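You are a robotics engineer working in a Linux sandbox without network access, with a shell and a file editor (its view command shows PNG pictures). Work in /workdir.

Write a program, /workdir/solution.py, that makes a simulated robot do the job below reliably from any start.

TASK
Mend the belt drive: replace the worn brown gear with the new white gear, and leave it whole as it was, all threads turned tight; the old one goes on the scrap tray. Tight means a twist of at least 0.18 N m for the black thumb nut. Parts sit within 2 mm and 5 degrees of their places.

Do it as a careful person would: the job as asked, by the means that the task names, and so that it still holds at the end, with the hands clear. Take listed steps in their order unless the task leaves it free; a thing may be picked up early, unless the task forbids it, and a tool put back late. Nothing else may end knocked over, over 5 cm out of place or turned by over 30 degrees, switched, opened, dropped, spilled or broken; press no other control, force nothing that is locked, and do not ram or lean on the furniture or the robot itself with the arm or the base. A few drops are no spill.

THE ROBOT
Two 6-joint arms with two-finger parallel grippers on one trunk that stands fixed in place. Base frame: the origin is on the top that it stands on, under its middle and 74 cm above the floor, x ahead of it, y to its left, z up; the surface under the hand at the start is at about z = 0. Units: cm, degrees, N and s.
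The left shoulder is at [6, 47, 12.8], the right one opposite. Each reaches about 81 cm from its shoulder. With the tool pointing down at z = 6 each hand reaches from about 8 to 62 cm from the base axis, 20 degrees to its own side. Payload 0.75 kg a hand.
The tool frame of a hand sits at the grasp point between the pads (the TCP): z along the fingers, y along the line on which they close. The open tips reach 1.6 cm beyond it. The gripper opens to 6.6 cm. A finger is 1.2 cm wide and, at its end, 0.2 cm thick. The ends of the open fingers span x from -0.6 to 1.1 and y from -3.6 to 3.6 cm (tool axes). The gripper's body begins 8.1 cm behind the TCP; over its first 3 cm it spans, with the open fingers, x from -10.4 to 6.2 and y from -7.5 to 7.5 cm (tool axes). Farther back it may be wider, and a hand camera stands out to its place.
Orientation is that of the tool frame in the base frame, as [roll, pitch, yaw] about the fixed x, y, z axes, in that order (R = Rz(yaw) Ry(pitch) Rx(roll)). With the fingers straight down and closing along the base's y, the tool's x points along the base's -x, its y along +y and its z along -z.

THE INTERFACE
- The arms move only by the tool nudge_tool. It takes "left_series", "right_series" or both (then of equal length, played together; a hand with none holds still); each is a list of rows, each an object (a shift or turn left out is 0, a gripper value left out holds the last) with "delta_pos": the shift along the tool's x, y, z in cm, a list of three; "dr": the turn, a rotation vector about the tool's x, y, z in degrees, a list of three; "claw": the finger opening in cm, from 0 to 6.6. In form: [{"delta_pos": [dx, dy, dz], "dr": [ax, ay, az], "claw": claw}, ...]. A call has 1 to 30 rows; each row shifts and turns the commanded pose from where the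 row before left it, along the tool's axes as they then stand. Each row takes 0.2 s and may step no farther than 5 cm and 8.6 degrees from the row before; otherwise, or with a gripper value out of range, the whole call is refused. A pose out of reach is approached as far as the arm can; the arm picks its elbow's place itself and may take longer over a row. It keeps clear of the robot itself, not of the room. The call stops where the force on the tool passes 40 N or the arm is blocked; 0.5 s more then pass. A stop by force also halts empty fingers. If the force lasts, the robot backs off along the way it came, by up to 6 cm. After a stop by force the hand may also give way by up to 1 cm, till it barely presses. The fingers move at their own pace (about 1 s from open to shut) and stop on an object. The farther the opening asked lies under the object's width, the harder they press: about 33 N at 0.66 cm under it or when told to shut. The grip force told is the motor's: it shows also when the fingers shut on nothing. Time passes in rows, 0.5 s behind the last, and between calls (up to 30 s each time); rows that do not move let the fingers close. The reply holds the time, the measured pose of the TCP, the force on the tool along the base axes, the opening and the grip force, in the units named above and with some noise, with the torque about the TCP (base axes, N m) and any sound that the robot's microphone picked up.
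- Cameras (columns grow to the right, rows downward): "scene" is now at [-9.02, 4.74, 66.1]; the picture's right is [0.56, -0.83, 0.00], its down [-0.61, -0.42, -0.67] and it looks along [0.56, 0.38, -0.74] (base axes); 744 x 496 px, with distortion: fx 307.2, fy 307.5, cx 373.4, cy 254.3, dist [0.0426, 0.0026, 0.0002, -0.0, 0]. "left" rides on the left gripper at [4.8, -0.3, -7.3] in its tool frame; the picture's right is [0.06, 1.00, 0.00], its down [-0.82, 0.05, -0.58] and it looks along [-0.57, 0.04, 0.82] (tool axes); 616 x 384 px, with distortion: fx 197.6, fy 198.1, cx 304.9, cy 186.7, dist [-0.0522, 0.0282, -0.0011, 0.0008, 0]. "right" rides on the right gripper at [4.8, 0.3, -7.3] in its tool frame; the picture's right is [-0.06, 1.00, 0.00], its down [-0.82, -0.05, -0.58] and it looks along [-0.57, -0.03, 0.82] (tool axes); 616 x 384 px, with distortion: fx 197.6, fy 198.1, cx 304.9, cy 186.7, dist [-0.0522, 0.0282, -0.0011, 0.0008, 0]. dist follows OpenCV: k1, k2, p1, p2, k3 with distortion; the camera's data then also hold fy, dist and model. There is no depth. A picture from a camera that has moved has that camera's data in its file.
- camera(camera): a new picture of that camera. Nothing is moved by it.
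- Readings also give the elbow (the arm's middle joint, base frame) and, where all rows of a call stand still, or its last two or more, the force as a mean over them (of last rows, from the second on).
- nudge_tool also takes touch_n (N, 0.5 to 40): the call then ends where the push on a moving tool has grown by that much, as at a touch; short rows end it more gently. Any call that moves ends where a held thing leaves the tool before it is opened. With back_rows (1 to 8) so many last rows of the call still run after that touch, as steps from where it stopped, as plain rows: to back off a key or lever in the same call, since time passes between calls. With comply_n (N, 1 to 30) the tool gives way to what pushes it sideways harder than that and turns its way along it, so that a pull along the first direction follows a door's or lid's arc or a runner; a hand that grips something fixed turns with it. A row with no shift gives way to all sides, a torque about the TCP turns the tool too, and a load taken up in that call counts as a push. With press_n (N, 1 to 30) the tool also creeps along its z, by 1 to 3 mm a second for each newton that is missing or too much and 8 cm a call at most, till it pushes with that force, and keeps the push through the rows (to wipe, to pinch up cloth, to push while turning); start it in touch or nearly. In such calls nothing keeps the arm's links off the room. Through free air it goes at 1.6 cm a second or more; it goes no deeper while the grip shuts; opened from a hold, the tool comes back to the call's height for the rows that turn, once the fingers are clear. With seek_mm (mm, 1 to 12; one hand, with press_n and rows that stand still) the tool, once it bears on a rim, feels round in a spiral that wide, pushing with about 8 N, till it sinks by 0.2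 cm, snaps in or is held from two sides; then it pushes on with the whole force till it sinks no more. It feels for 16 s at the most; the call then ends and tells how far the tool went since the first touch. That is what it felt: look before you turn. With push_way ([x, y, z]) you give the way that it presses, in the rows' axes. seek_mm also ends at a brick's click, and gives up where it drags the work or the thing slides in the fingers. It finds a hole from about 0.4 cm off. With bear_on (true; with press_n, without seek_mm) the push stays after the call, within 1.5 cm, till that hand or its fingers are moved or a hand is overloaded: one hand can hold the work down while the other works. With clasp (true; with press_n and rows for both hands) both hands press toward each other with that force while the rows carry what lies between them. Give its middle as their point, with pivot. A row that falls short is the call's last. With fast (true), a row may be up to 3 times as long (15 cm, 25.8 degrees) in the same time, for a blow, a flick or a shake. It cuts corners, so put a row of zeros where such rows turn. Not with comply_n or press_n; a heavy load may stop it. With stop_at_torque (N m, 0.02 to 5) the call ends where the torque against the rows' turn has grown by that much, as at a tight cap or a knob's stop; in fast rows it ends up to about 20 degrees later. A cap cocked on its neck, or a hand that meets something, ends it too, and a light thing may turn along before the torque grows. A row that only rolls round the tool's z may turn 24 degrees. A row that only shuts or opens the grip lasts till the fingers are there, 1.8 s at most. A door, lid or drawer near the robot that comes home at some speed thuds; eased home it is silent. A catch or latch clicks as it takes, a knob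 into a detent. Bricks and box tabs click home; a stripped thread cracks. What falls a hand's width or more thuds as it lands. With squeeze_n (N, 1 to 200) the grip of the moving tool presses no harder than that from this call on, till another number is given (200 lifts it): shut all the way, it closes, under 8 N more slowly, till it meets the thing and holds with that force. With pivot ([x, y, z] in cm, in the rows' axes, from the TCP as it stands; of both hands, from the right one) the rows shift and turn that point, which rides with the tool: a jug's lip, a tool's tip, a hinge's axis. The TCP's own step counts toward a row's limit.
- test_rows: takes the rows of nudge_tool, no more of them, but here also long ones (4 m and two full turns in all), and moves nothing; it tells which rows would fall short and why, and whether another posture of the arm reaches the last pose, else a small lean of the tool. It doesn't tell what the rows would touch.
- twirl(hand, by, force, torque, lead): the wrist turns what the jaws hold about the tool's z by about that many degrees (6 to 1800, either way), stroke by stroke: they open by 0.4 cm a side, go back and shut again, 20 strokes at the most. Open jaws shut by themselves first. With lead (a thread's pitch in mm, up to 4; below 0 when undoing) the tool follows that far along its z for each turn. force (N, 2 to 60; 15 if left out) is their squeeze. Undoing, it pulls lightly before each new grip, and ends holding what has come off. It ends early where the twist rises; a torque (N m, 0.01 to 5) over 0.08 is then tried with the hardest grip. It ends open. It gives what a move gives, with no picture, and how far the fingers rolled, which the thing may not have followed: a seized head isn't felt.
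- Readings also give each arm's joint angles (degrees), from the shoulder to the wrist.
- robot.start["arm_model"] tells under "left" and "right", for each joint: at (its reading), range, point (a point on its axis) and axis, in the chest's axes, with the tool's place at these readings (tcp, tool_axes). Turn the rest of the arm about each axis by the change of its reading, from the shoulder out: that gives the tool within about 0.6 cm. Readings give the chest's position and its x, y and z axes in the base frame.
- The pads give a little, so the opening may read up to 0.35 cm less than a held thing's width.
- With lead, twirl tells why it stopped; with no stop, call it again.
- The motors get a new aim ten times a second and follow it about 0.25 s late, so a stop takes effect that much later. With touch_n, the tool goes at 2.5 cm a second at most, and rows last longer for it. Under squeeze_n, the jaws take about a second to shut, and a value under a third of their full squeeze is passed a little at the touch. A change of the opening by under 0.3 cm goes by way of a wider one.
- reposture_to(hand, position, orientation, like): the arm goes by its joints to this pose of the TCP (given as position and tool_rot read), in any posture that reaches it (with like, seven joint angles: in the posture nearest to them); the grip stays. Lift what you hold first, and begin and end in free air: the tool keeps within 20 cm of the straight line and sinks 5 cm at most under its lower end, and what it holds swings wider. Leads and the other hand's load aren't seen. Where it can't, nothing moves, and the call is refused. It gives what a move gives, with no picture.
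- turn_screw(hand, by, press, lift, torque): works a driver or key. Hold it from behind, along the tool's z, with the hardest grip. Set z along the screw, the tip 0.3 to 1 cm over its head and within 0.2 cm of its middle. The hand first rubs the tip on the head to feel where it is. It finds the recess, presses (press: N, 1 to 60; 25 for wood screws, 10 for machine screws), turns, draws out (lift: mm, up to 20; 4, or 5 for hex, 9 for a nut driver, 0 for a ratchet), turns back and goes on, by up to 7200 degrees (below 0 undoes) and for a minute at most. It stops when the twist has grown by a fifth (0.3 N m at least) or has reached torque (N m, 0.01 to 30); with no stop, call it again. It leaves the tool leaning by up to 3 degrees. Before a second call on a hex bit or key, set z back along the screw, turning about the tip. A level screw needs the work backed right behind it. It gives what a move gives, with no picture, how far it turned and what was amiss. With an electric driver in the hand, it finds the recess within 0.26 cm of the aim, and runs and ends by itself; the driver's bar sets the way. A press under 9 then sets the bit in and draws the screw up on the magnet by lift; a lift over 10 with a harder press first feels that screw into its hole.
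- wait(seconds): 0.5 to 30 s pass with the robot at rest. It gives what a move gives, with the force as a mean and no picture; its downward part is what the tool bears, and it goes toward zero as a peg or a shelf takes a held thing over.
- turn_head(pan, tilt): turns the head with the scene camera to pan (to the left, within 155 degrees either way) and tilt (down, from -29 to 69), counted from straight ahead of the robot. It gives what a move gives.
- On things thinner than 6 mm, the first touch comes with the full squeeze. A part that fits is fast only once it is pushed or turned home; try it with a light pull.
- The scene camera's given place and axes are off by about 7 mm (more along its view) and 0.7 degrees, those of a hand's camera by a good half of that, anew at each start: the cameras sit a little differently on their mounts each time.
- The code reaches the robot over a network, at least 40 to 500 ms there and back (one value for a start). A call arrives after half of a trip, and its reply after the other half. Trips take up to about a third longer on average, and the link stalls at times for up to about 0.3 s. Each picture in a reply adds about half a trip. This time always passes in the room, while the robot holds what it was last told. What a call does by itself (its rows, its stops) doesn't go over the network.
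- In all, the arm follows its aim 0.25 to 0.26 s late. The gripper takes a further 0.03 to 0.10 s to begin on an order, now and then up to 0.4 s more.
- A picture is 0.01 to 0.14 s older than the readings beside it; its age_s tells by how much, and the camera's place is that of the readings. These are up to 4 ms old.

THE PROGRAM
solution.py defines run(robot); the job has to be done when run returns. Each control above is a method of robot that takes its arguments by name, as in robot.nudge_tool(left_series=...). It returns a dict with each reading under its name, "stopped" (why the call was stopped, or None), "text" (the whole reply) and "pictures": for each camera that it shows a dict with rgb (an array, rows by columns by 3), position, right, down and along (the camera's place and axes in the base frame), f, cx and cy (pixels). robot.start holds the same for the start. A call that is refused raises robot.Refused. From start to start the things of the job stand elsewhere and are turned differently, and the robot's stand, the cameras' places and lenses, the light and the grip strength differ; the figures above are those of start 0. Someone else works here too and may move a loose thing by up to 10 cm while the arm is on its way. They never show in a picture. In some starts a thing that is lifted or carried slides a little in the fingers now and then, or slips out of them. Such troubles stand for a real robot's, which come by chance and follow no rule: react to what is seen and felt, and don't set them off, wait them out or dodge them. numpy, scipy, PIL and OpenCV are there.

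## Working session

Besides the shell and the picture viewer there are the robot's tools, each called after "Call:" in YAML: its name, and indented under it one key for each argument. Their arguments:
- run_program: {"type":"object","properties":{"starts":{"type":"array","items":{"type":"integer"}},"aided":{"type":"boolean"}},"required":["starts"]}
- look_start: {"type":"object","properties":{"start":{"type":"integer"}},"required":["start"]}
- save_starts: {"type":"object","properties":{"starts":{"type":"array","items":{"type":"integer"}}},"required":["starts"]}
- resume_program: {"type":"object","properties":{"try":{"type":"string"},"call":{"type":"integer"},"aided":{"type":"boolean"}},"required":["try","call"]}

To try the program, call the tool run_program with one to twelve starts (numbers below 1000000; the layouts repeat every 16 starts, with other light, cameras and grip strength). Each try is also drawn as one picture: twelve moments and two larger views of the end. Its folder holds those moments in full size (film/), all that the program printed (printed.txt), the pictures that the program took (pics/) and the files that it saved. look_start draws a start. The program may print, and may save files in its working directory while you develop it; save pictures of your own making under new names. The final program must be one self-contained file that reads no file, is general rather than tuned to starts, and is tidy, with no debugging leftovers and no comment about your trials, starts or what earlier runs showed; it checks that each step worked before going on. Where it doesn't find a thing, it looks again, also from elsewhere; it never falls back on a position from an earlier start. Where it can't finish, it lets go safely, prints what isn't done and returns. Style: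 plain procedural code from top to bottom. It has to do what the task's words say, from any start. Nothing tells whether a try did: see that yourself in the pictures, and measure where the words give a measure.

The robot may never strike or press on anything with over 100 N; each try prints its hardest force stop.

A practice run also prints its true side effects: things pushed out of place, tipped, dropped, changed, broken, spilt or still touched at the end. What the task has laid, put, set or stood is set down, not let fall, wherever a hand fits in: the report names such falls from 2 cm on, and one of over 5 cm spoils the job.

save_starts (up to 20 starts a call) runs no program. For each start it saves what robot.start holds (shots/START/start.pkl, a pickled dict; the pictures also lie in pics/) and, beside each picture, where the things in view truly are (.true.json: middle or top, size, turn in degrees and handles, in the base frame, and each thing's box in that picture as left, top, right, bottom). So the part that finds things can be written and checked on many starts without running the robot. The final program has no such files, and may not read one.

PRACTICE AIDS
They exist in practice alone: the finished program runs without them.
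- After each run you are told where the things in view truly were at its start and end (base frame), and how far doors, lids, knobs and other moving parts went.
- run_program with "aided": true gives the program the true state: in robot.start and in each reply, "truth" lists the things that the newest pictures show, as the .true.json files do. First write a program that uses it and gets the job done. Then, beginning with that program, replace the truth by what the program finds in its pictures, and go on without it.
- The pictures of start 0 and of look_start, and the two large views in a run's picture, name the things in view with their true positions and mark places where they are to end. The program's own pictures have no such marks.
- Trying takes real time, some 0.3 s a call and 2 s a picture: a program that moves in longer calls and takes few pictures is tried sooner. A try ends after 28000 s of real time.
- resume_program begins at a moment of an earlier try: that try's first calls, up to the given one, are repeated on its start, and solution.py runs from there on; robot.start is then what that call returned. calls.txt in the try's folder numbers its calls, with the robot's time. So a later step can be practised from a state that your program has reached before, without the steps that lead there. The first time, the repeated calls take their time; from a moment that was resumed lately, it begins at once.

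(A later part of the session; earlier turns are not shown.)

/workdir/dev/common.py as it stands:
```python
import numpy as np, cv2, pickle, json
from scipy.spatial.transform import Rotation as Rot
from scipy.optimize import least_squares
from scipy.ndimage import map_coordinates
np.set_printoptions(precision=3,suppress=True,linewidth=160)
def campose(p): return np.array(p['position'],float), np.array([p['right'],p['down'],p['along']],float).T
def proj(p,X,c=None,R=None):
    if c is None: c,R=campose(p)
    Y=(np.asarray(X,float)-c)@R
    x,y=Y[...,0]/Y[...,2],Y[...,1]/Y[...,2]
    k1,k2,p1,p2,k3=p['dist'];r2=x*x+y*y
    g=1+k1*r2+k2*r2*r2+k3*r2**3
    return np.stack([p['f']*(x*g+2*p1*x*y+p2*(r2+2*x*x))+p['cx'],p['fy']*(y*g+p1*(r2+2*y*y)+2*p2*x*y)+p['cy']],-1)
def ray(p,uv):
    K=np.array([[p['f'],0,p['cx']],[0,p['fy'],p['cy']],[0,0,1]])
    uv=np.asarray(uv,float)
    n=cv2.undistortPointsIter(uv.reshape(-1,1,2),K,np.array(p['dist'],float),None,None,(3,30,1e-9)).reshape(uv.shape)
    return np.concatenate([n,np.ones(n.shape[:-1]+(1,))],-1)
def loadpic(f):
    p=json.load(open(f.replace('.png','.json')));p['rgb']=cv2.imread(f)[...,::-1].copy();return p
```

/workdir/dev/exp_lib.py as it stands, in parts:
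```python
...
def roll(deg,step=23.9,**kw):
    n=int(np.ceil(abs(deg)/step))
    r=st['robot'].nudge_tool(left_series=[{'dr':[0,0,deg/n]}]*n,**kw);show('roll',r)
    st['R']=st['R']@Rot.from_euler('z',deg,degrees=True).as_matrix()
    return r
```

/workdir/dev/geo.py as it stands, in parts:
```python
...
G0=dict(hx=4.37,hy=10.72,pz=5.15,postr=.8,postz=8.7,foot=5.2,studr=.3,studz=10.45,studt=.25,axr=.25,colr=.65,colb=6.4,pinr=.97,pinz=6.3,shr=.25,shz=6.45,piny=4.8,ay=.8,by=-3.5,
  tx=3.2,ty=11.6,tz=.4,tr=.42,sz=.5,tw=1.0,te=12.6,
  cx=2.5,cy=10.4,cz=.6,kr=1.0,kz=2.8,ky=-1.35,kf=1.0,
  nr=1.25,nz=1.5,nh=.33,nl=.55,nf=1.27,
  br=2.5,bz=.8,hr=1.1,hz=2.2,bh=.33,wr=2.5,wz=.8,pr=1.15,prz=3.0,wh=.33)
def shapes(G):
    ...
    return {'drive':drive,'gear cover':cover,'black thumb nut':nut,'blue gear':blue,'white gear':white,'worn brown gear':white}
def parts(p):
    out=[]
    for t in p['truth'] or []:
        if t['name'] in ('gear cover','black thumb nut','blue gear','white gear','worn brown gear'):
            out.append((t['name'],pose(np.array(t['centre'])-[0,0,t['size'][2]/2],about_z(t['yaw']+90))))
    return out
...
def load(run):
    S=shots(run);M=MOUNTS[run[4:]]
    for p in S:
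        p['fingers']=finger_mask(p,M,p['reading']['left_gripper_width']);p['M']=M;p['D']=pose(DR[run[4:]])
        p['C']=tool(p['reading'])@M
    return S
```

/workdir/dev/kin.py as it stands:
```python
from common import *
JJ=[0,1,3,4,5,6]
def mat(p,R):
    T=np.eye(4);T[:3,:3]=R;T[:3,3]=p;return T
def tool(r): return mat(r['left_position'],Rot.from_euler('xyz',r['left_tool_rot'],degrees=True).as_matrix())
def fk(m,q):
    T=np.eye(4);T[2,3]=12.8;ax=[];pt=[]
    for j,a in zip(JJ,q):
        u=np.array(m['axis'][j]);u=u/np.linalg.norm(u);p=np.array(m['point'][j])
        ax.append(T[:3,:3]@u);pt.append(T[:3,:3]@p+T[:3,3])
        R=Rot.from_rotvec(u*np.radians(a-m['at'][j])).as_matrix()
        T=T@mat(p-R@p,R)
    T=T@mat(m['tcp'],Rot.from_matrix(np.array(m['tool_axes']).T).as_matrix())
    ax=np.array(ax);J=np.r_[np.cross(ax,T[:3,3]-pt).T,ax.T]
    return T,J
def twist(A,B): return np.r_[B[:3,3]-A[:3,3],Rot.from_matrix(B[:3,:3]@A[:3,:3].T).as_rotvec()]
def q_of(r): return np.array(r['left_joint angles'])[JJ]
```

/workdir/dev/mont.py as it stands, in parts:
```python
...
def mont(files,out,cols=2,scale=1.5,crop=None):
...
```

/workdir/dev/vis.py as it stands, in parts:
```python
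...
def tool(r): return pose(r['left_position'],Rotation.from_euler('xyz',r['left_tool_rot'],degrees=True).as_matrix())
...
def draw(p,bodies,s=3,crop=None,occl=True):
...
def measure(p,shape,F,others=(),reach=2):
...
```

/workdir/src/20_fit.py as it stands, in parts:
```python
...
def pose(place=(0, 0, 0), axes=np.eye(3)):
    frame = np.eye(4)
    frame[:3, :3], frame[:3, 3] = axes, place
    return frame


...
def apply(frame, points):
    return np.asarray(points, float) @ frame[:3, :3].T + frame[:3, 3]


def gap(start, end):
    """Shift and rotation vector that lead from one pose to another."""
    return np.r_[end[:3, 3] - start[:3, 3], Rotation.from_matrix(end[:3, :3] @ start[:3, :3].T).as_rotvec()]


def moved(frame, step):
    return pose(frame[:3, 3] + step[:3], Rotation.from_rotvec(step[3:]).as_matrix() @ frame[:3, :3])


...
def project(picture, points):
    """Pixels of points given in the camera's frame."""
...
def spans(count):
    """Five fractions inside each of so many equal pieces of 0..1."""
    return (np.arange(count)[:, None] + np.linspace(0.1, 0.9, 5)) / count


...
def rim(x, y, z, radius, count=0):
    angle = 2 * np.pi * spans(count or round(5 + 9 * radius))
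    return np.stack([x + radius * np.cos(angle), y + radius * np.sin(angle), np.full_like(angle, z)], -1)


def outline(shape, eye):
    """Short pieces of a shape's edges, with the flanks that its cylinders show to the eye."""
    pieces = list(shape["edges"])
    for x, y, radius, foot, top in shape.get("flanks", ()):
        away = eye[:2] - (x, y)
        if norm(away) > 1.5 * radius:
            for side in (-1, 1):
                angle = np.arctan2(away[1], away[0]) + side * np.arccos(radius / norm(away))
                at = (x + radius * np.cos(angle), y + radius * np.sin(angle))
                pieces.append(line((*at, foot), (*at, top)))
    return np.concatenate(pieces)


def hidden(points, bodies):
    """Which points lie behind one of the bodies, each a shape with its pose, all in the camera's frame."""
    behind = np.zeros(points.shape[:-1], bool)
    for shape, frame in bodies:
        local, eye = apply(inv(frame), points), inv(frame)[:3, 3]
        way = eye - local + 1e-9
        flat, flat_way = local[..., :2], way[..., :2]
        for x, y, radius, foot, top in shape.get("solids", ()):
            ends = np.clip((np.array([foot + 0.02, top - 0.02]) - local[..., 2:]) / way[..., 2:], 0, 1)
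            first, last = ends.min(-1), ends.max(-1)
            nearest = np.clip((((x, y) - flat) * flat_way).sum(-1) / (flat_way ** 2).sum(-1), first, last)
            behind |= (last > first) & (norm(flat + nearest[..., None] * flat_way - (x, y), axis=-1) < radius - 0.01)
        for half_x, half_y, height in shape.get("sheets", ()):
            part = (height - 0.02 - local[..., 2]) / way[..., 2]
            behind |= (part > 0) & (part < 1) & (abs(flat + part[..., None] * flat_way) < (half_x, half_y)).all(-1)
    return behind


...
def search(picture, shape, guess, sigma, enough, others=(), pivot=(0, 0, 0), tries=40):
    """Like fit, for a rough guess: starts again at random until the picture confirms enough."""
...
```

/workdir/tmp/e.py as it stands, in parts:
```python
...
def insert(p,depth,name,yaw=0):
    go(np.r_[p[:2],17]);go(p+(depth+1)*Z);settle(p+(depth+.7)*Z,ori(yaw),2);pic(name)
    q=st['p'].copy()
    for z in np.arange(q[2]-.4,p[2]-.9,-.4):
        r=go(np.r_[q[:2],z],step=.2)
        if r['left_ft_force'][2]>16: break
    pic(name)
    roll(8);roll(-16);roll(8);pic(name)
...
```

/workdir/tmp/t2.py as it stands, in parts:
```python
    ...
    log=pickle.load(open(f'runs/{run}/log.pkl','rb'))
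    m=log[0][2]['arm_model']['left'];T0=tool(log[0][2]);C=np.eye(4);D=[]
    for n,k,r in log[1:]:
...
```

```bash
cd /workdir/dev && cat > driveba.py <<'EOF'
from geo import *
ALL=[p for p in pickle.load(open('../tmp/all.pkl','rb')) if p['a']>.42]
HOME={'gear cover':[(0,0,8.7)],'black thumb nut':[(0,8.8,9.3),(0,-8.8,9.3)],'blue gear':[(0,-3.5,6.4)],'worn brown gear':[(0,.8,5.4)],'white gear':[(0,.8,5.4)]}
G=dict(G0);keys=[k for k in G if k not in('postz',)]
for it in range(6):
    SH=shapes(G);dS=[shapes({**G,k:G[k]+1e-3}) for k in keys]
    H=np.eye(len(keys))/.15**2;b=np.zeros(len(keys));tot=[]
    for p in ALL:
        F=p['F'];bod=[('drive',np.eye(4),True)]
        for n,f in parts(p):
            l=inv(p['D'])@f;h=[x for x in HOME[n] if norm(l[:3,3]-x)<.07]
            bod.append((n,pose(h[0]) if h else l,bool(h)))
        A=[];B=[];r=[];W=[]
        for k,(n,l,use) in enumerate(bod):
            if not use: continue
            m=measure(p,SH[n],F@l,[(SH[a],F@f) for j,(a,f,_) in enumerate(bod) if j!=k],reach=3 if it<2 else 2)
            if m is None: continue
            i,u,nn,w=m;eye=inv(F@l)[:3,3]
            def rs(sh,F): return ((project(p,apply(F@l,outline(sh,eye)[i]))-u)*nn).sum(-1).mean(-1)
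            r0=rs(SH[n],F);r.append(r0);W.append(w/(1+(r0/(1.0 if it<2 else .5))**2)**2/.3**2)
            A.append(np.array([(rs(d[n],F)-r0)*1e3 for d in dS]).T)
            B.append(np.array([(rs(SH[n],F@moved(np.eye(4),1e-4*e))-r0)*1e4 for e in np.eye(6)]).T)
        A,B,r,W=map(np.concatenate,(A,B,r,W));tot.append(W.sum()*.09/len(W))
        BB=inv((B.T*W)@B+np.diag([4,4,4,400,400,400]));AB=(A.T*W)@B
        H+=(A.T*W)@A-AB@BB@AB.T;b+=-(A.T*W)@r+AB@BB@((B.T*W)@r);p['tmp']=(A,B,r,W,BB)
    d=np.linalg.solve(H,b)
    for k,x in zip(keys,d): G[k]+=x
    for p in ALL:
        A,B,r,W,BB=p.pop('tmp');p['F']=p['F']@moved(np.eye(4),-BB@(B.T*W)@(r+A@d))
    print(np.mean(tot))
sd=np.sqrt(np.diag(inv(H)))
print(', '.join(f'{k}={G[k]:.3f}({s*1000:.0f})' for k,s in zip(keys,sd)))
pickle.dump((G,ALL),open('../tmp/G.pkl','wb'))
SH=shapes(G)
ids=['004_start0:71','004_start0:229','004_start0:173','004_start3:25','004_start1:20','006_start0:147']
mont([draw(p,[(SH['drive'],p['F'])]+[(SH[n],p['F']@inv(p['D'])@f) for n,f in parts(p)],s=3,crop=(130,30,450,210)) for p in ALL if p['id'] in ids],'../tmp/a.png',2,1)
EOF
time python3 driveba.py
```

```text
0.4239317371836668
0.4969576988038694
0.4162601649078402
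0.43769042892736887
0.4494065682472638
0.45756633602214236
hx=4.447(1), hy=10.756(3), pz=5.154(3), postr=0.801(1), foot=5.213(3), studr=0.278(2), studz=10.524(3), studt=0.194(2), axr=0.293(2), colr=0.702(3), colb=6.330(9), pinr=0.966(1), pinz=6.235(4), shr=0.244(2), shz=6.504(5), piny=4.803(2), ay=0.754(5), by=-3.499(3), tx=3.182(5), ty=11.698(11), tz=0.298(20), tr=0.462(9), sz=0.450(27), tw=1.048(5), te=12.570(7), cx=2.571(1), cy=10.451(5), cz=0.446(5), kr=0.956(2), kz=2.718(5), ky=-1.364(3), kf=0.977(3), nr=1.247(2), nz=1.475(4), nh=0.288(3), nl=0.535(7), nf=1.241(3), br=2.566(1), bz=0.773(5), hr=1.102(2), hz=2.174(6), bh=0.344(3), wr=2.559(2), wz=0.816(8), pr=1.156(2), prz=3.010(6), wh=0.336(4)
real	0m17.855s
user	0m27.348s
sys	0m0.141s
```

View /workdir/tmp/a.png

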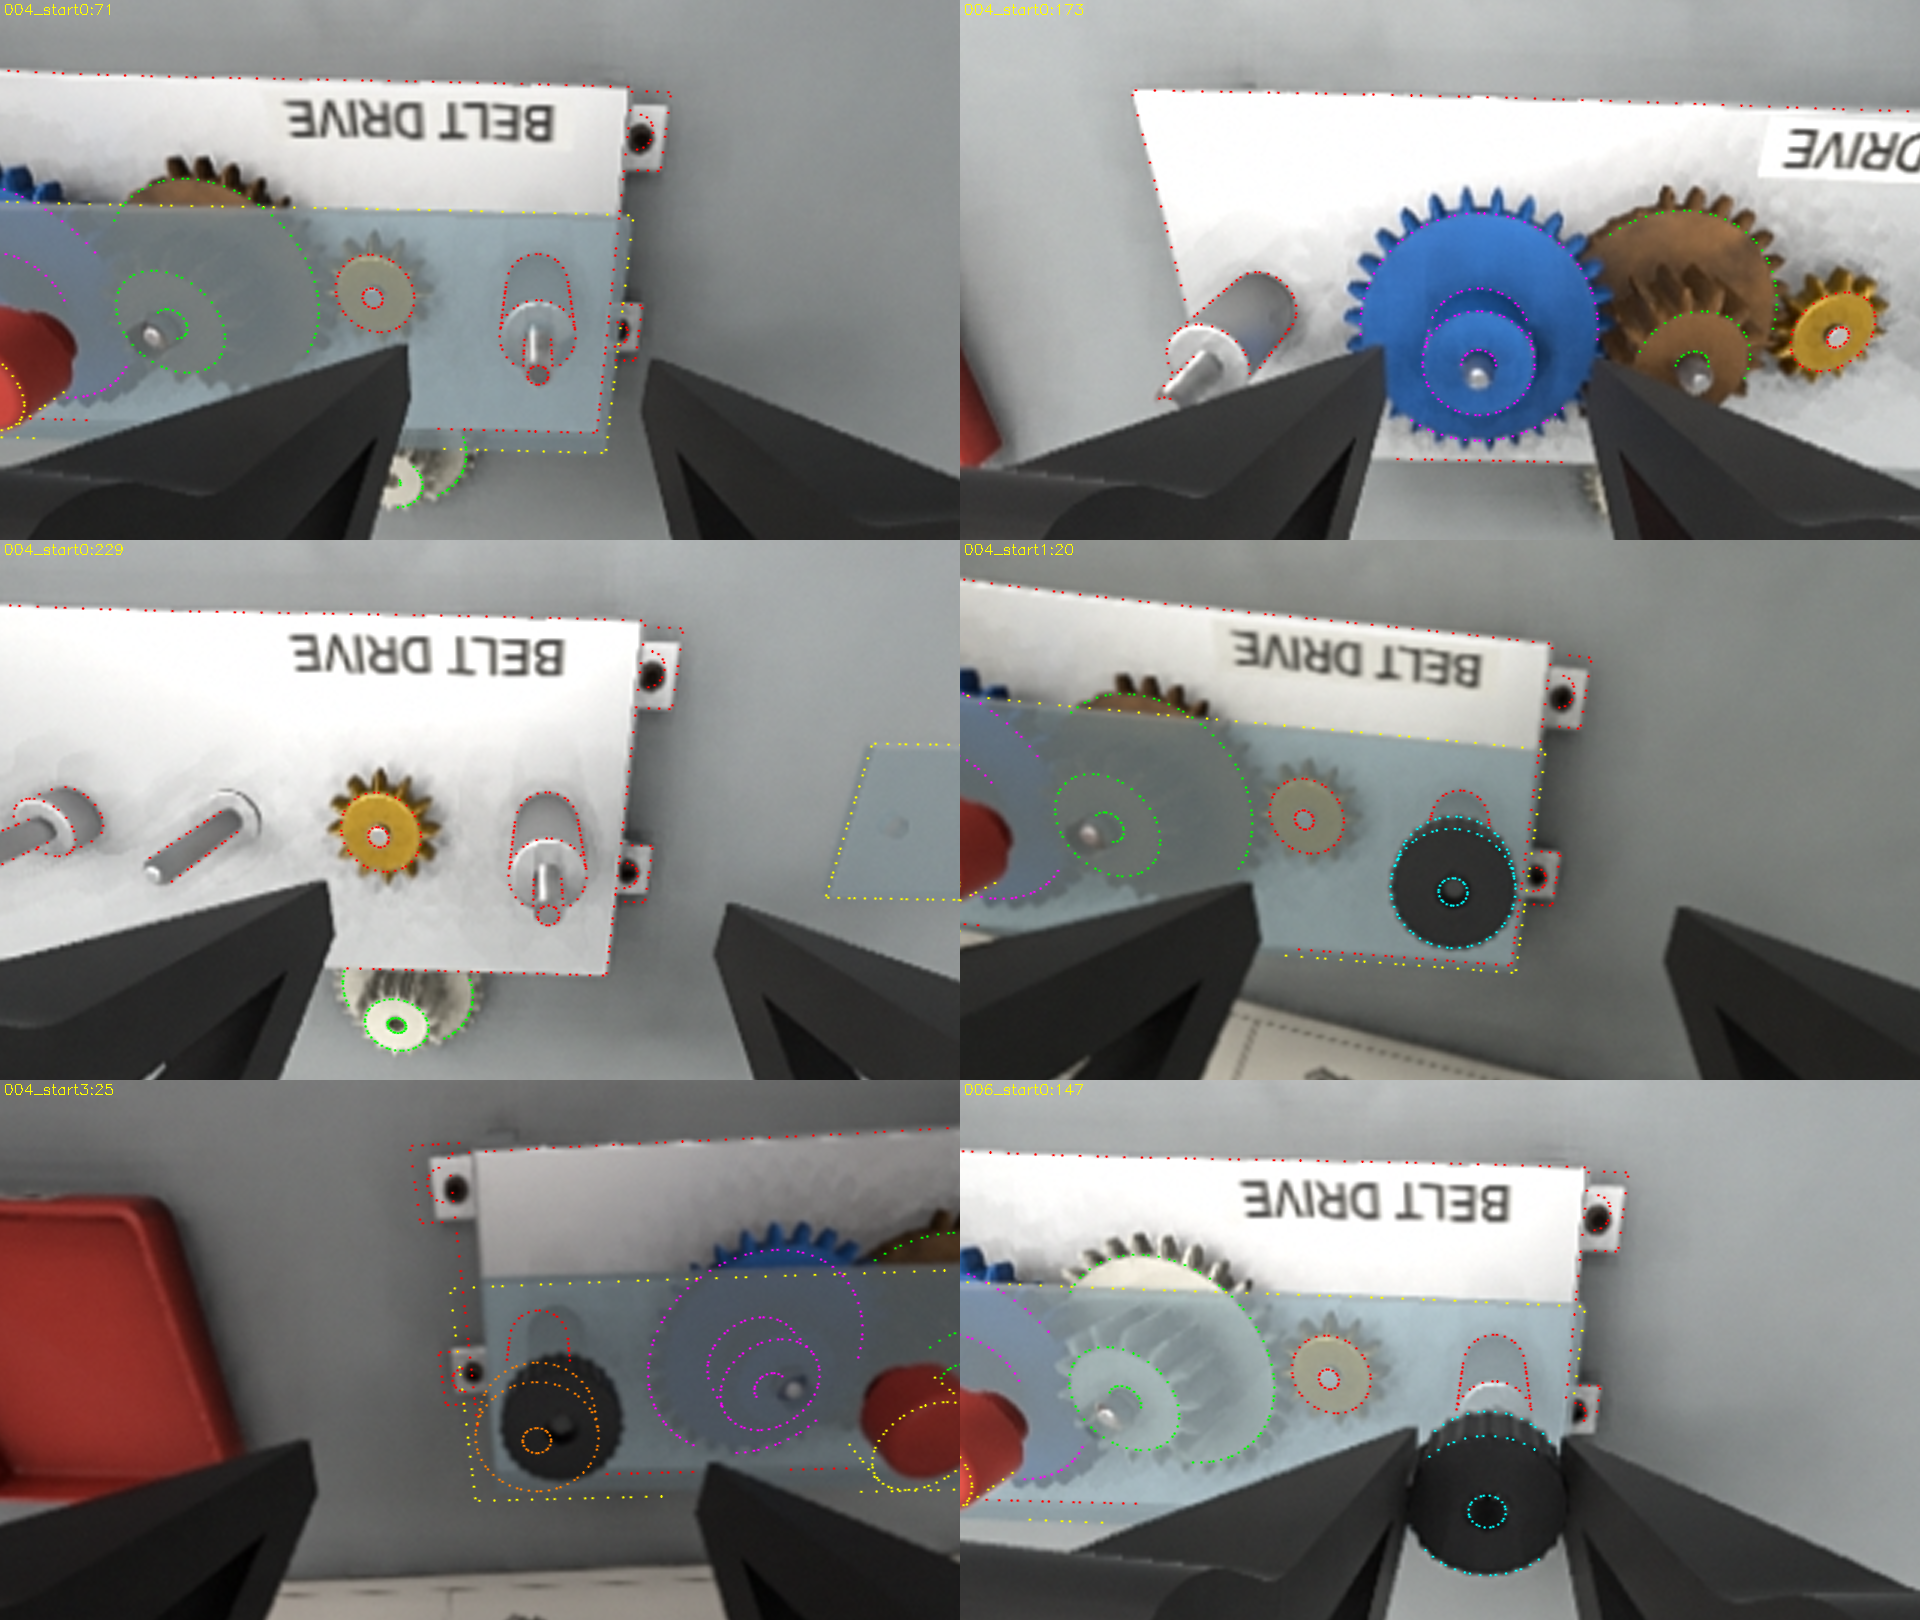

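```bash
cd /workdir && python3 - <<'EOF'
s=open('src/20_fit.py').read()
old=s[s.index('def outline'):s.index('def hidden')]
new='''def outline(shape, eye):
    """Short pieces of a shape's edges, with the contours that its cylinders and slabs show to the eye."""
    pieces = list(shape["edges"])
    for x, y, foot, top, radius in shape.get("flanks", ()):
        away = eye[:2] - (x, y)
        if norm(away) > 1.5 * radius:
            for side in (-1, 1):
                angle = np.arctan2(away[1], away[0]) + side * np.arccos(radius / norm(away))
                at = (x + radius * np.cos(angle), y + radius * np.sin(angle))
                pieces.append(line((*at, foot), (*at, top)))
    for x, y, foot, top, half_x, half_y in shape.get("slabs", ()):
        corners = np.array([(-1, -1), (1, -1), (1, 1), (-1, 1)]) * (half_x, half_y) + (x, y)
        for start, end in zip(corners, np.roll(corners, 1, 0)):
            middle = (start + end) / 2
            height = foot if (eye[:2] - middle) @ (middle - (x, y)) > 0 else top
            pieces.append(line((*start, height), (*end, height), 1.0))
    return np.concatenate(pieces)


def joined(*members):
    """One shape out of several, each given with its place."""
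    whole = {"edges": [edge + place for shape, place in members for edge in shape["edges"]]}
    for kind in ("flanks", "slabs", "solids", "sheets"):
        whole[kind] = [(x + place[0], y + place[1], foot + place[2], top + place[2], *size)
                       for shape, place in members for x, y, foot, top, *size in shape.get(kind, ())]
    return whole


'''
s=s.replace(old,new)
s=s.replace('for x, y, radius, foot, top in shape.get("solids", ()):','for x, y, foot, top, radius in shape.get("solids", ()):')
s=s.replace('''        for half_x, half_y, height in shape.get("sheets", ()):
            part = (height - 0.02 - local[..., 2]) / way[..., 2]
            behind |= (part > 0) & (part < 1) & (abs(flat + part[..., None] * flat_way) < (half_x, half_y)).all(-1)''',
'''        for x, y, foot, top, *half in shape.get("sheets", ()):
            part = (foot - local[..., 2]) / way[..., 2]
            behind |= (part > 0) & (part < 1) & (abs(flat + part[..., None] * flat_way - (x, y)) < half).all(-1)''')
open('src/20_fit.py','w').write(s)
s=open('dev/geo.py').read()
old=s[s.index('G0=dict'):s.index('def parts')]
new='''G0=dict(hx=4.45,hy=10.75,pz=5.15,postr=.8,postz=8.7,foot=5.2,studr=.29,studz=10.5,studt=.2,axr=.29,colr=.7,colb=6.35,pinr=.966,pinz=6.23,shr=.245,shz=6.5,piny=4.8,ay=.8,by=-3.5,
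  tx=3.0,ty=11.6,tz=.3,tr=.5,sz=.4,tw=.8,te=.8,
  cx=2.5,cy=10.4,cb=0,cz=.6,kr=.96,kz=2.75,ky=-1.35,kf=.98,
  nr=1.25,nz=1.48,nh=.3,nl=.54,nf=1.25,
  br=2.56,bz=.8,hr=1.1,hz=2.2,bh=.34,wr=2.56,wz=.8,pr=1.156,prz=3.0,wh=.34)
def shapes(G):
    g=type('g',(),G)
    e=[];fl=[];so=[];sl=[(0,0,g.pz,g.pz,g.hx,g.hy)]
    for s in (-1,1):
        y=8.8*s
        e+=[rim(0,y,g.postz,g.postr,10),rim(0,y,g.foot,g.postr,10),rim(0,y,g.studz,g.studt,5)]
        fl+=[(0,y,5.3,8.6,g.postr),(0,y,8.8,10.3,g.studr)];so+=[(0,y,g.foot,g.postz,g.postr),(0,y,8.7,10.3,g.studr)]
        for x in (-g.tx,g.tx):
            e+=[rim(x,s*g.ty,g.sz,g.tr,6)];sl+=[(x,s*11.6,g.tz,g.tz,g.tw,g.te)]
    e+=[rim(0,g.piny,g.pinz,g.pinr,12),rim(0,g.piny,g.shz,g.shr,6),rim(0,g.by,g.colb,g.colr,8),rim(0,g.by,g.foot,g.colr,8)]
    ax=[(0,g.ay,5.5,8.9,g.axr),(0,g.by,6.5,8.9,g.axr),(0,g.by,5.25,6.3,g.colr)]
    drive=dict(edges=e,flanks=fl+ax,slabs=sl,solids=so+ax+[(0,4.8,5.4,6.0,1.4)],sheets=[(0,0,4.9,5.2,4.6,10.9)])
    cover=dict(edges=[rim(0,g.ky,g.kz,g.kr,16)],slabs=[(0,0,g.cb,g.cz,g.cx,g.cy)],flanks=[(0,g.ky,1.3,2.7,g.kf)],solids=[(0,g.ky,.6,g.kz,g.kf)])
    nut=dict(edges=[rim(0,0,g.nz,g.nr,18),rim(0,0,1.5,g.nh,8),rim(0,0,g.nl,g.nf,18)],flanks=[(0,0,.6,1.4,g.nf)],solids=[(0,0,g.nl,g.nz,g.nf),(0,0,0,.5,.7)])
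    blue=dict(edges=[rim(0,0,g.bz,g.br,28),rim(0,0,g.hz,g.hr,16),rim(0,0,2.2,g.bh,8),rim(0,0,g.bz,g.hr,16)],flanks=[(0,0,.9,2.0,g.hr)],solids=[(0,0,0,g.bz,3),(0,0,g.bz,g.hz,g.hr)])
    white=dict(edges=[rim(0,0,g.wz,g.wr,28),rim(0,0,g.prz,g.pr,14),rim(0,0,3,g.wh,8)],solids=[(0,0,0,g.wz,3),(0,0,g.wz,2.8,1.6)])
    return {'drive':drive,'gear cover':cover,'black thumb nut':nut,'blue gear':blue,'white gear':white,'worn brown gear':white}
HOME={'gear cover':[(0,0,8.7)],'black thumb nut':[(0,8.8,9.3),(0,-8.8,9.3)],'blue gear':[(0,-3.5,6.4)],'worn brown gear':[(0,.8,5.4)],'white gear':[(0,.8,5.4)]}
def line(start,end,piece=.8):
    start, end = np.array(start, float), np.array(end, float)
    return start + spans(int(norm(end - start) / piece+.77) or 1)[..., None] * (end - start)
def scene(p,SH,G):
    "assembled shape and loose bodies (drive frame)"
    mem=[(SH['drive'],(0,0,0))];loose=[]
    for n,f in parts(p):
        l=inv(p['D'])@f;h=[x for x in HOME[n] if norm(l[:3,3]-x)<.11]
        if h: mem.append((SH[n],(0,{.8:G['ay'],-3.5:G['by']}.get(h[0][1],h[0][1]),h[0][2])))
        else: loose.append((SH[n],l))
    return joined(*mem),loose
'''
open('dev/geo.py','w').write(s.replace(old,new))
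EOF
cd dev && cat > driveba.py <<'EOF'
from geo import *
G=dict(G0);SH=shapes(G);ALL=[]
for run in ['004_start0','004_start1','004_start3','004_start6','006_start0']:
    E=np.zeros(6)
    for k,p in enumerate(load(run)):
        T=tool(p['reading']);loc=inv(p['D'])@T
        if abs(loc[0,3])>7 or abs(loc[1,3])>10 or T[2,3]<7: continue
        g=inv(moved(T,E)@p['M'])@p['D'];sh,lo=scene(p,SH,G)
        g,a,c=search(p,sh,g,[.5,.5,.5,3,3,3] if k==0 else [.2,.2,.2,1,1,1],.5,[(s,g@f) for s,f in lo],pivot=loc[:3,3],tries=20)
        p['F']=g;p['a']=a;ALL.append(p);E=gap(T,p['D']@inv(g)@inv(p['M']))
print([round(p['a'],2).item() for p in ALL])
keys=[k for k in G if k not in('postz',)]
for it in range(8):
    SH=shapes(G);Gs=[{**G,k:G[k]+1e-3} for k in keys];dS=[shapes(g) for g in Gs]
    H=np.eye(len(keys))/.15**2;b=np.zeros(len(keys));tot=[]
    for p in ALL:
        F=p['F'];sh,lo=scene(p,SH,G)
        i,u,nn,w=measure(p,sh,F,[(s,F@f) for s,f in lo],reach=3 if it<2 else 2);eye=inv(F)[:3,3]
        def rs(sh,F): return ((project(p,apply(F,outline(sh,eye)[i]))-u)*nn).sum(-1).mean(-1)
        r=rs(sh,F);W=w/(1+(r/(1.0 if it<2 else .5))**2)**2/.3**2
        A=np.array([(rs(scene(p,d,g)[0],F)-r)*1e3 for d,g in zip(dS,Gs)]).T
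        B=np.array([(rs(sh,F@moved(np.eye(4),1e-4*e))-r)*1e4 for e in np.eye(6)]).T
        tot.append(W.sum()*.09/len(W))
        BB=inv((B.T*W)@B+np.diag([4,4,4,400,400,400]));AB=(A.T*W)@B
        H+=(A.T*W)@A-AB@BB@AB.T;b+=-(A.T*W)@r+AB@BB@((B.T*W)@r);p['tmp']=(A,B,r,W,BB)
    d=np.linalg.solve(H,b)
    for k,x in zip(keys,d): G[k]+=x
    for p in ALL:
        A,B,r,W,BB=p.pop('tmp');p['F']=p['F']@moved(np.eye(4),-BB@(B.T*W)@(r+A@d))
    print(np.mean(tot))
sd=np.sqrt(np.diag(inv(H)))
print(', '.join(f'{k}={G[k]:.3f}({s*1000:.0f})' for k,s in zip(keys,sd)))
pickle.dump((G,ALL),open('../tmp/G.pkl','wb'))
SH=shapes(G)
ids=['004_start0:80','004_start0:231','004_start0:200','004_start3:25','004_start1:25','006_start0:152']
mont([draw(p,[(scene(p,SH,G)[0],p['F'])]+[(s,p['F']@f) for s,f in scene(p,SH,G)[1]],s=3,crop=(150,30,470,210)) for p in ALL if p['id'] in ids],'../tmp/a.png',2,1)
EOF
time python3 driveba.py
```

```text
[0.57, 0.5, 0.55, 0.61, 0.58, 0.53, 0.5, 0.58, 0.57, 0.58, 0.59, 0.59, 0.57, 0.55, 0.53, 0.71, 0.68, 0.63, 0.7, 0.72, 0.72, 0.71, 0.72, 0.68, 0.75, 0.78, 0.78, 0.75, 0.76, 0.73, 0.68, 0.78, 0.78, 0.76, 0.64, 0.63, 0.63, 0.56, 0.54, 0.55, 0.55, 0.55, 0.56, 0.5, 0.57, 0.58, 0.51, 0.53, 0.54, 0.53, 0.54, 0.55, 0.47, 0.55, 0.53, 0.57, 0.58, 0.57, 0.58, 0.59, 0.59, 0.51, 0.59, 0.61, 0.79, 0.71, 0.73, 0.73, 0.71, 0.63, 0.65, 0.72, 0.6, 0.59, 0.55, 0.55, 0.59, 0.57, 0.59]
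0.5657687181187079
0.5805861338208288
0.4797898174529102
0.48747509101302294
0.4904424643223693
0.49177761988052415
0.4926148395418769
0.49307090935621695
hx=4.452(1), hy=10.749(0), pz=5.159(2), postr=0.802(1), foot=5.213(3), studr=0.279(2), studz=10.522(3), studt=0.193(2), axr=0.294(2), colr=0.704(3), colb=6.322(8), pinr=0.967(1), pinz=6.233(4), shr=0.245(1), shz=6.500(4), piny=4.795(2), ay=0.748(2), by=-3.504(2), tx=3.003(3), ty=11.797(5), tz=0.251(12), tr=0.394(3), sz=0.501(13), tw=0.869(4), te=0.963(5), cx=2.501(2), cy=10.389(4), cb=0.026(12), cz=0.597(6), kr=0.955(1), kz=2.709(4), ky=-1.397(2), kf=0.974(2), nr=1.246(1), nz=1.481(3), nh=0.321(2), nl=0.543(5), nf=1.253(2), br=2.565(1), bz=0.774(4), hr=1.100(1), hz=2.166(5), bh=0.352(3), wr=2.569(1), wz=0.826(6), pr=1.159(1), prz=3.008(4), wh=0.339(3)
real	0m49.684s
user	1m9.717s
sys	0m0.220s
```

View /workdir/tmp/a.png

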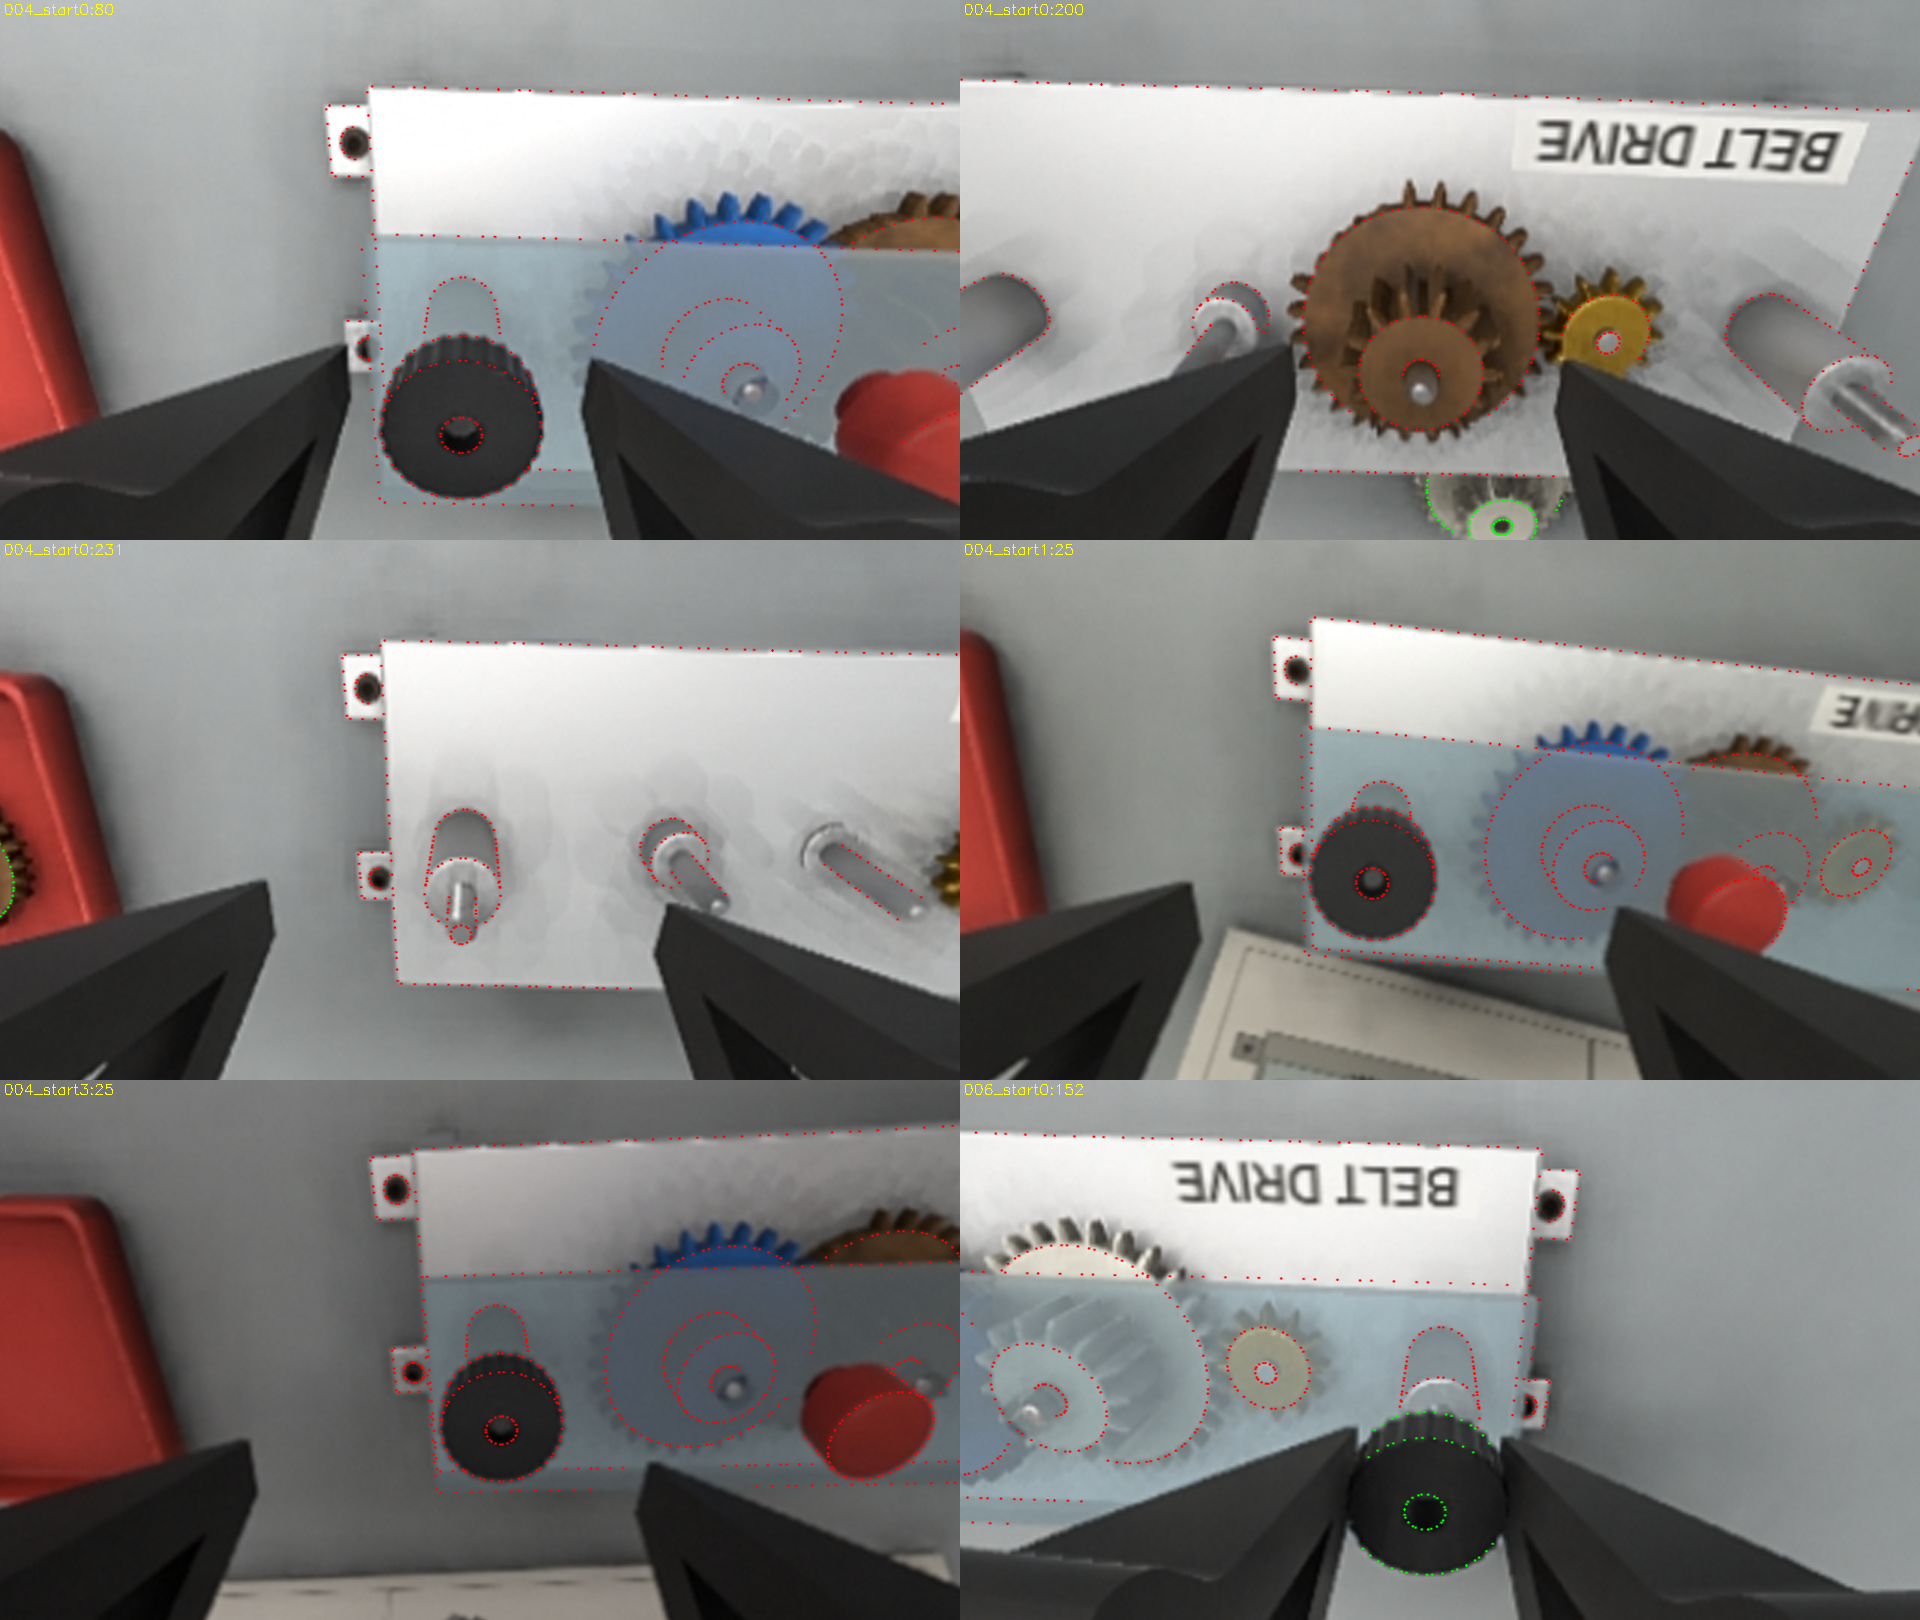

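```bash
cd /workdir/dev && cat > ../tmp/j1.py <<'EOF'
import sys; sys.path.insert(0,'/workdir/dev')
from kin import fk,q_of
from geo import *
G,ALL=pickle.load(open('/workdir/tmp/G.pkl','rb'))
st=[0,1,3,6];AM={s:pickle.load(open(f'/workdir/shots/{s}/start.pkl','rb'))['arm_model']['left'] for s in st}
def res(x,show=False):
    out=[]
    X=moved(np.eye(4),np.r_[x[24],x[27],x[25],0,x[26]/57.3,0])
    for p in ALL:
        s=int(p['id'][9]);k=st.index(s);q=q_of(p['reading'])
        T=fk(AM[s],q+x[6*k:6*k+6])[0];T=moved(T,gap(fk(AM[s],q)[0],tool(p['reading'])))
        d=gap(T@X,p['D']@inv(p['F'])@inv(p['M']));d[3:]*=57.3
        out.append(d/[.05,.05,.05,.4,.4,.4]*(.4 if s==0 else 1))
        if show and (s or int(p['id'].split(':')[1])%4==1): print(p['id'][2:],d.round(2))
    return np.r_[np.concatenate(out),x[:24]/4,x[24:]/[.2,.1,.1,.05]]
s=least_squares(res,np.zeros(28),loss='soft_l1');res(s.x,True);print(s.x[:24].reshape(4,6),s.x[24:])
EOF
python3 ../tmp/j1.py
```

```text
4_start0:129 [-0.06 -0.01  0.   -0.01 -0.15  0.12]
4_start0:173 [ 0.   -0.02 -0.    0.09  0.03  0.01]
4_start0:177 [-0.01  0.    0.01  0.02 -0.07 -0.03]
4_start0:181 [-0.01  0.01 -0.01  0.01 -0.16 -0.03]
4_start0:185 [-0.03  0.02  0.01 -0.01 -0.02 -0.06]
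4_start0:225 [-0.02 -0.02  0.01  0.04  0.06 -0.03]
4_start0:229 [ 0.01  0.    0.   -0.08 -0.03  0.02]
4_start0:233 [-0.    0.02  0.02  0.03 -0.12  0.16]
4_start0:237 [ 0.02  0.03  0.05 -0.34  0.2   0.13]
4_start0:241 [ 0.09  0.11  0.08 -0.03  0.24 -0.41]
4_start1:3 [ 0.04  0.02 -0.06  0.01  0.19 -0.08]
4_start1:5 [ 0.    0.03 -0.07 -0.06 -0.06 -0.1 ]
4_start1:7 [ 0.    0.02 -0.05  0.08  0.05 -0.  ]
4_start1:9 [ 0.04  0.02 -0.07  0.03  0.02 -0.03]
4_start1:15 [ 0.01 -0.02  0.05  0.06  0.23  0.01]
4_start1:20 [ 0.04 -0.13 -0.   -0.01  0.06  0.02]
4_start1:25 [-0.04  0.06  0.12  0.15 -0.14 -0.06]
4_start1:30 [-0.03 -0.06  0.03  0.09 -0.03  0.14]
4_start1:35 [-0.02 -0.02  0.09 -0.19  0.39  0.1 ]
4_start3:3 [-0.05 -0.04  0.03 -0.01 -0.24 -0.09]
4_start3:5 [-0.05 -0.03  0.03 -0.06 -0.21 -0.  ]
4_start3:7 [-0.06 -0.04  0.03 -0.09 -0.21 -0.02]
4_start3:9 [-0.07 -0.06  0.03 -0.06 -0.25 -0.1 ]
4_start3:15 [ 0.1   0.04 -0.07  0.14 -0.08 -0.08]
4_start3:20 [ 0.01  0.07  0.1  -0.01 -0.19  0.09]
4_start3:25 [ 0.05  0.07 -0.25  0.07 -0.12 -0.04]
4_start3:30 [ 0.01 -0.01 -0.04  0.02 -0.04  0.11]
4_start3:35 [ 0.01  0.04 -0.02 -0.15  0.17  0.1 ]
4_start6:3 [-0.08 -0.03  0.03 -0.05 -0.23  0.03]
4_start6:5 [-0.08 -0.03  0.04 -0.01 -0.25  0.04]
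4_start6:7 [-0.08 -0.07  0.03  0.04 -0.21  0.06]
4_start6:9 [-0.07 -0.06  0.03 -0.07 -0.29  0.05]
4_start6:15 [ 0.05  0.04 -0.04  0.01 -0.08 -0.06]
4_start6:20 [-0.19  0.1   0.03  0.09 -0.23 -0.13]
4_start6:25 [ 0.31 -0.01 -0.11 -0.01  0.05 -0.07]
4_start6:30 [ 0.05  0.03 -0.03  0.03 -0.39  0.06]
4_start6:35 [ 0.05  0.03 -0.02 -0.15  0.12  0.01]
[[-0.511  0.159 -0.082  0.819  0.299 -2.786]
 [-1.034  1.373 -1.656  0.697  2.914  0.61 ]
 [ 1.939 -1.208  1.989 -2.465 -3.789 -3.389]
 [ 3.348 -0.251  0.305 -4.128 -2.862  3.102]] [ 0.056 -0.028 -0.203 -0.002]
```

```bash
cd /workdir/dev && sed -e 's/d=gap(T@X,/d=gap(pose(x[28+3*k:31+3*k])@T@X,/' -e 's/x\[24:\]\/\[.2,.1,.1,.05\]/x[24:28]\/[.2,.1,.3,.05],x[28:]\/3/' -e 's/np.zeros(28)/np.zeros(40)/' ../tmp/j1.py > ../tmp/j2.py && python3 ../tmp/j2.py | tail -26
```

```text
4_start1:20 [-0.01  0.    0.02 -0.02 -0.02  0.02]
4_start1:25 [-0.    0.02 -0.03  0.12 -0.21 -0.06]
4_start1:30 [-0.01 -0.03 -0.01  0.05 -0.1   0.14]
4_start1:35 [ 0.01 -0.02  0.05 -0.2   0.32  0.09]
4_start3:3 [ 0.01 -0.   -0.02  0.02 -0.12 -0.09]
4_start3:5 [-0.    0.01 -0.02 -0.03 -0.09 -0.  ]
4_start3:7 [-0.01 -0.01 -0.02 -0.06 -0.09 -0.02]
4_start3:9 [-0.02 -0.02 -0.02 -0.04 -0.13 -0.1 ]
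4_start3:15 [ 0.06  0.03  0.    0.18  0.05 -0.08]
4_start3:20 [ 0.    0.    0.05 -0.01 -0.05  0.09]
4_start3:25 [-0.01  0.   -0.02  0.11  0.01 -0.04]
4_start3:30 [-0.01 -0.02  0.03  0.04  0.09  0.11]
4_start3:35 [-0.    0.01  0.04 -0.12  0.32  0.1 ]
4_start6:3 [ 0.    0.02  0.01 -0.05 -0.06  0.03]
4_start6:5 [-0.    0.01  0.01 -0.   -0.08  0.03]
4_start6:7 [-0.   -0.02  0.    0.05 -0.05  0.05]
4_start6:9 [ 0.   -0.02  0.   -0.06 -0.13  0.05]
4_start6:15 [-0.01  0.01 -0.01  0.04  0.09 -0.06]
4_start6:20 [-0.   -0.01 -0.01  0.07 -0.04 -0.12]
4_start6:25 [-0.   -0.01 -0.    0.04  0.23 -0.06]
4_start6:30 [ 0.    0.02 -0.    0.03 -0.19  0.06]
4_start6:35 [ 0.01 -0.01  0.01 -0.12  0.32  0.02]
[[-0.18   0.171  0.116  0.806  0.076 -2.452]
 [-0.193  0.182 -0.376  0.755  2.884  1.444]
 [ 0.599  0.361 -0.413 -2.467 -3.136 -4.762]
 [ 1.343  0.373 -0.578 -4.173 -2.868  1.095]] [ 0.042  0.026 -0.19   0.001  0.127  0.111  0.156  0.826  0.169 -0.067 -1.313 -0.209 -0.045 -1.136 -0.277 -0.094]
```

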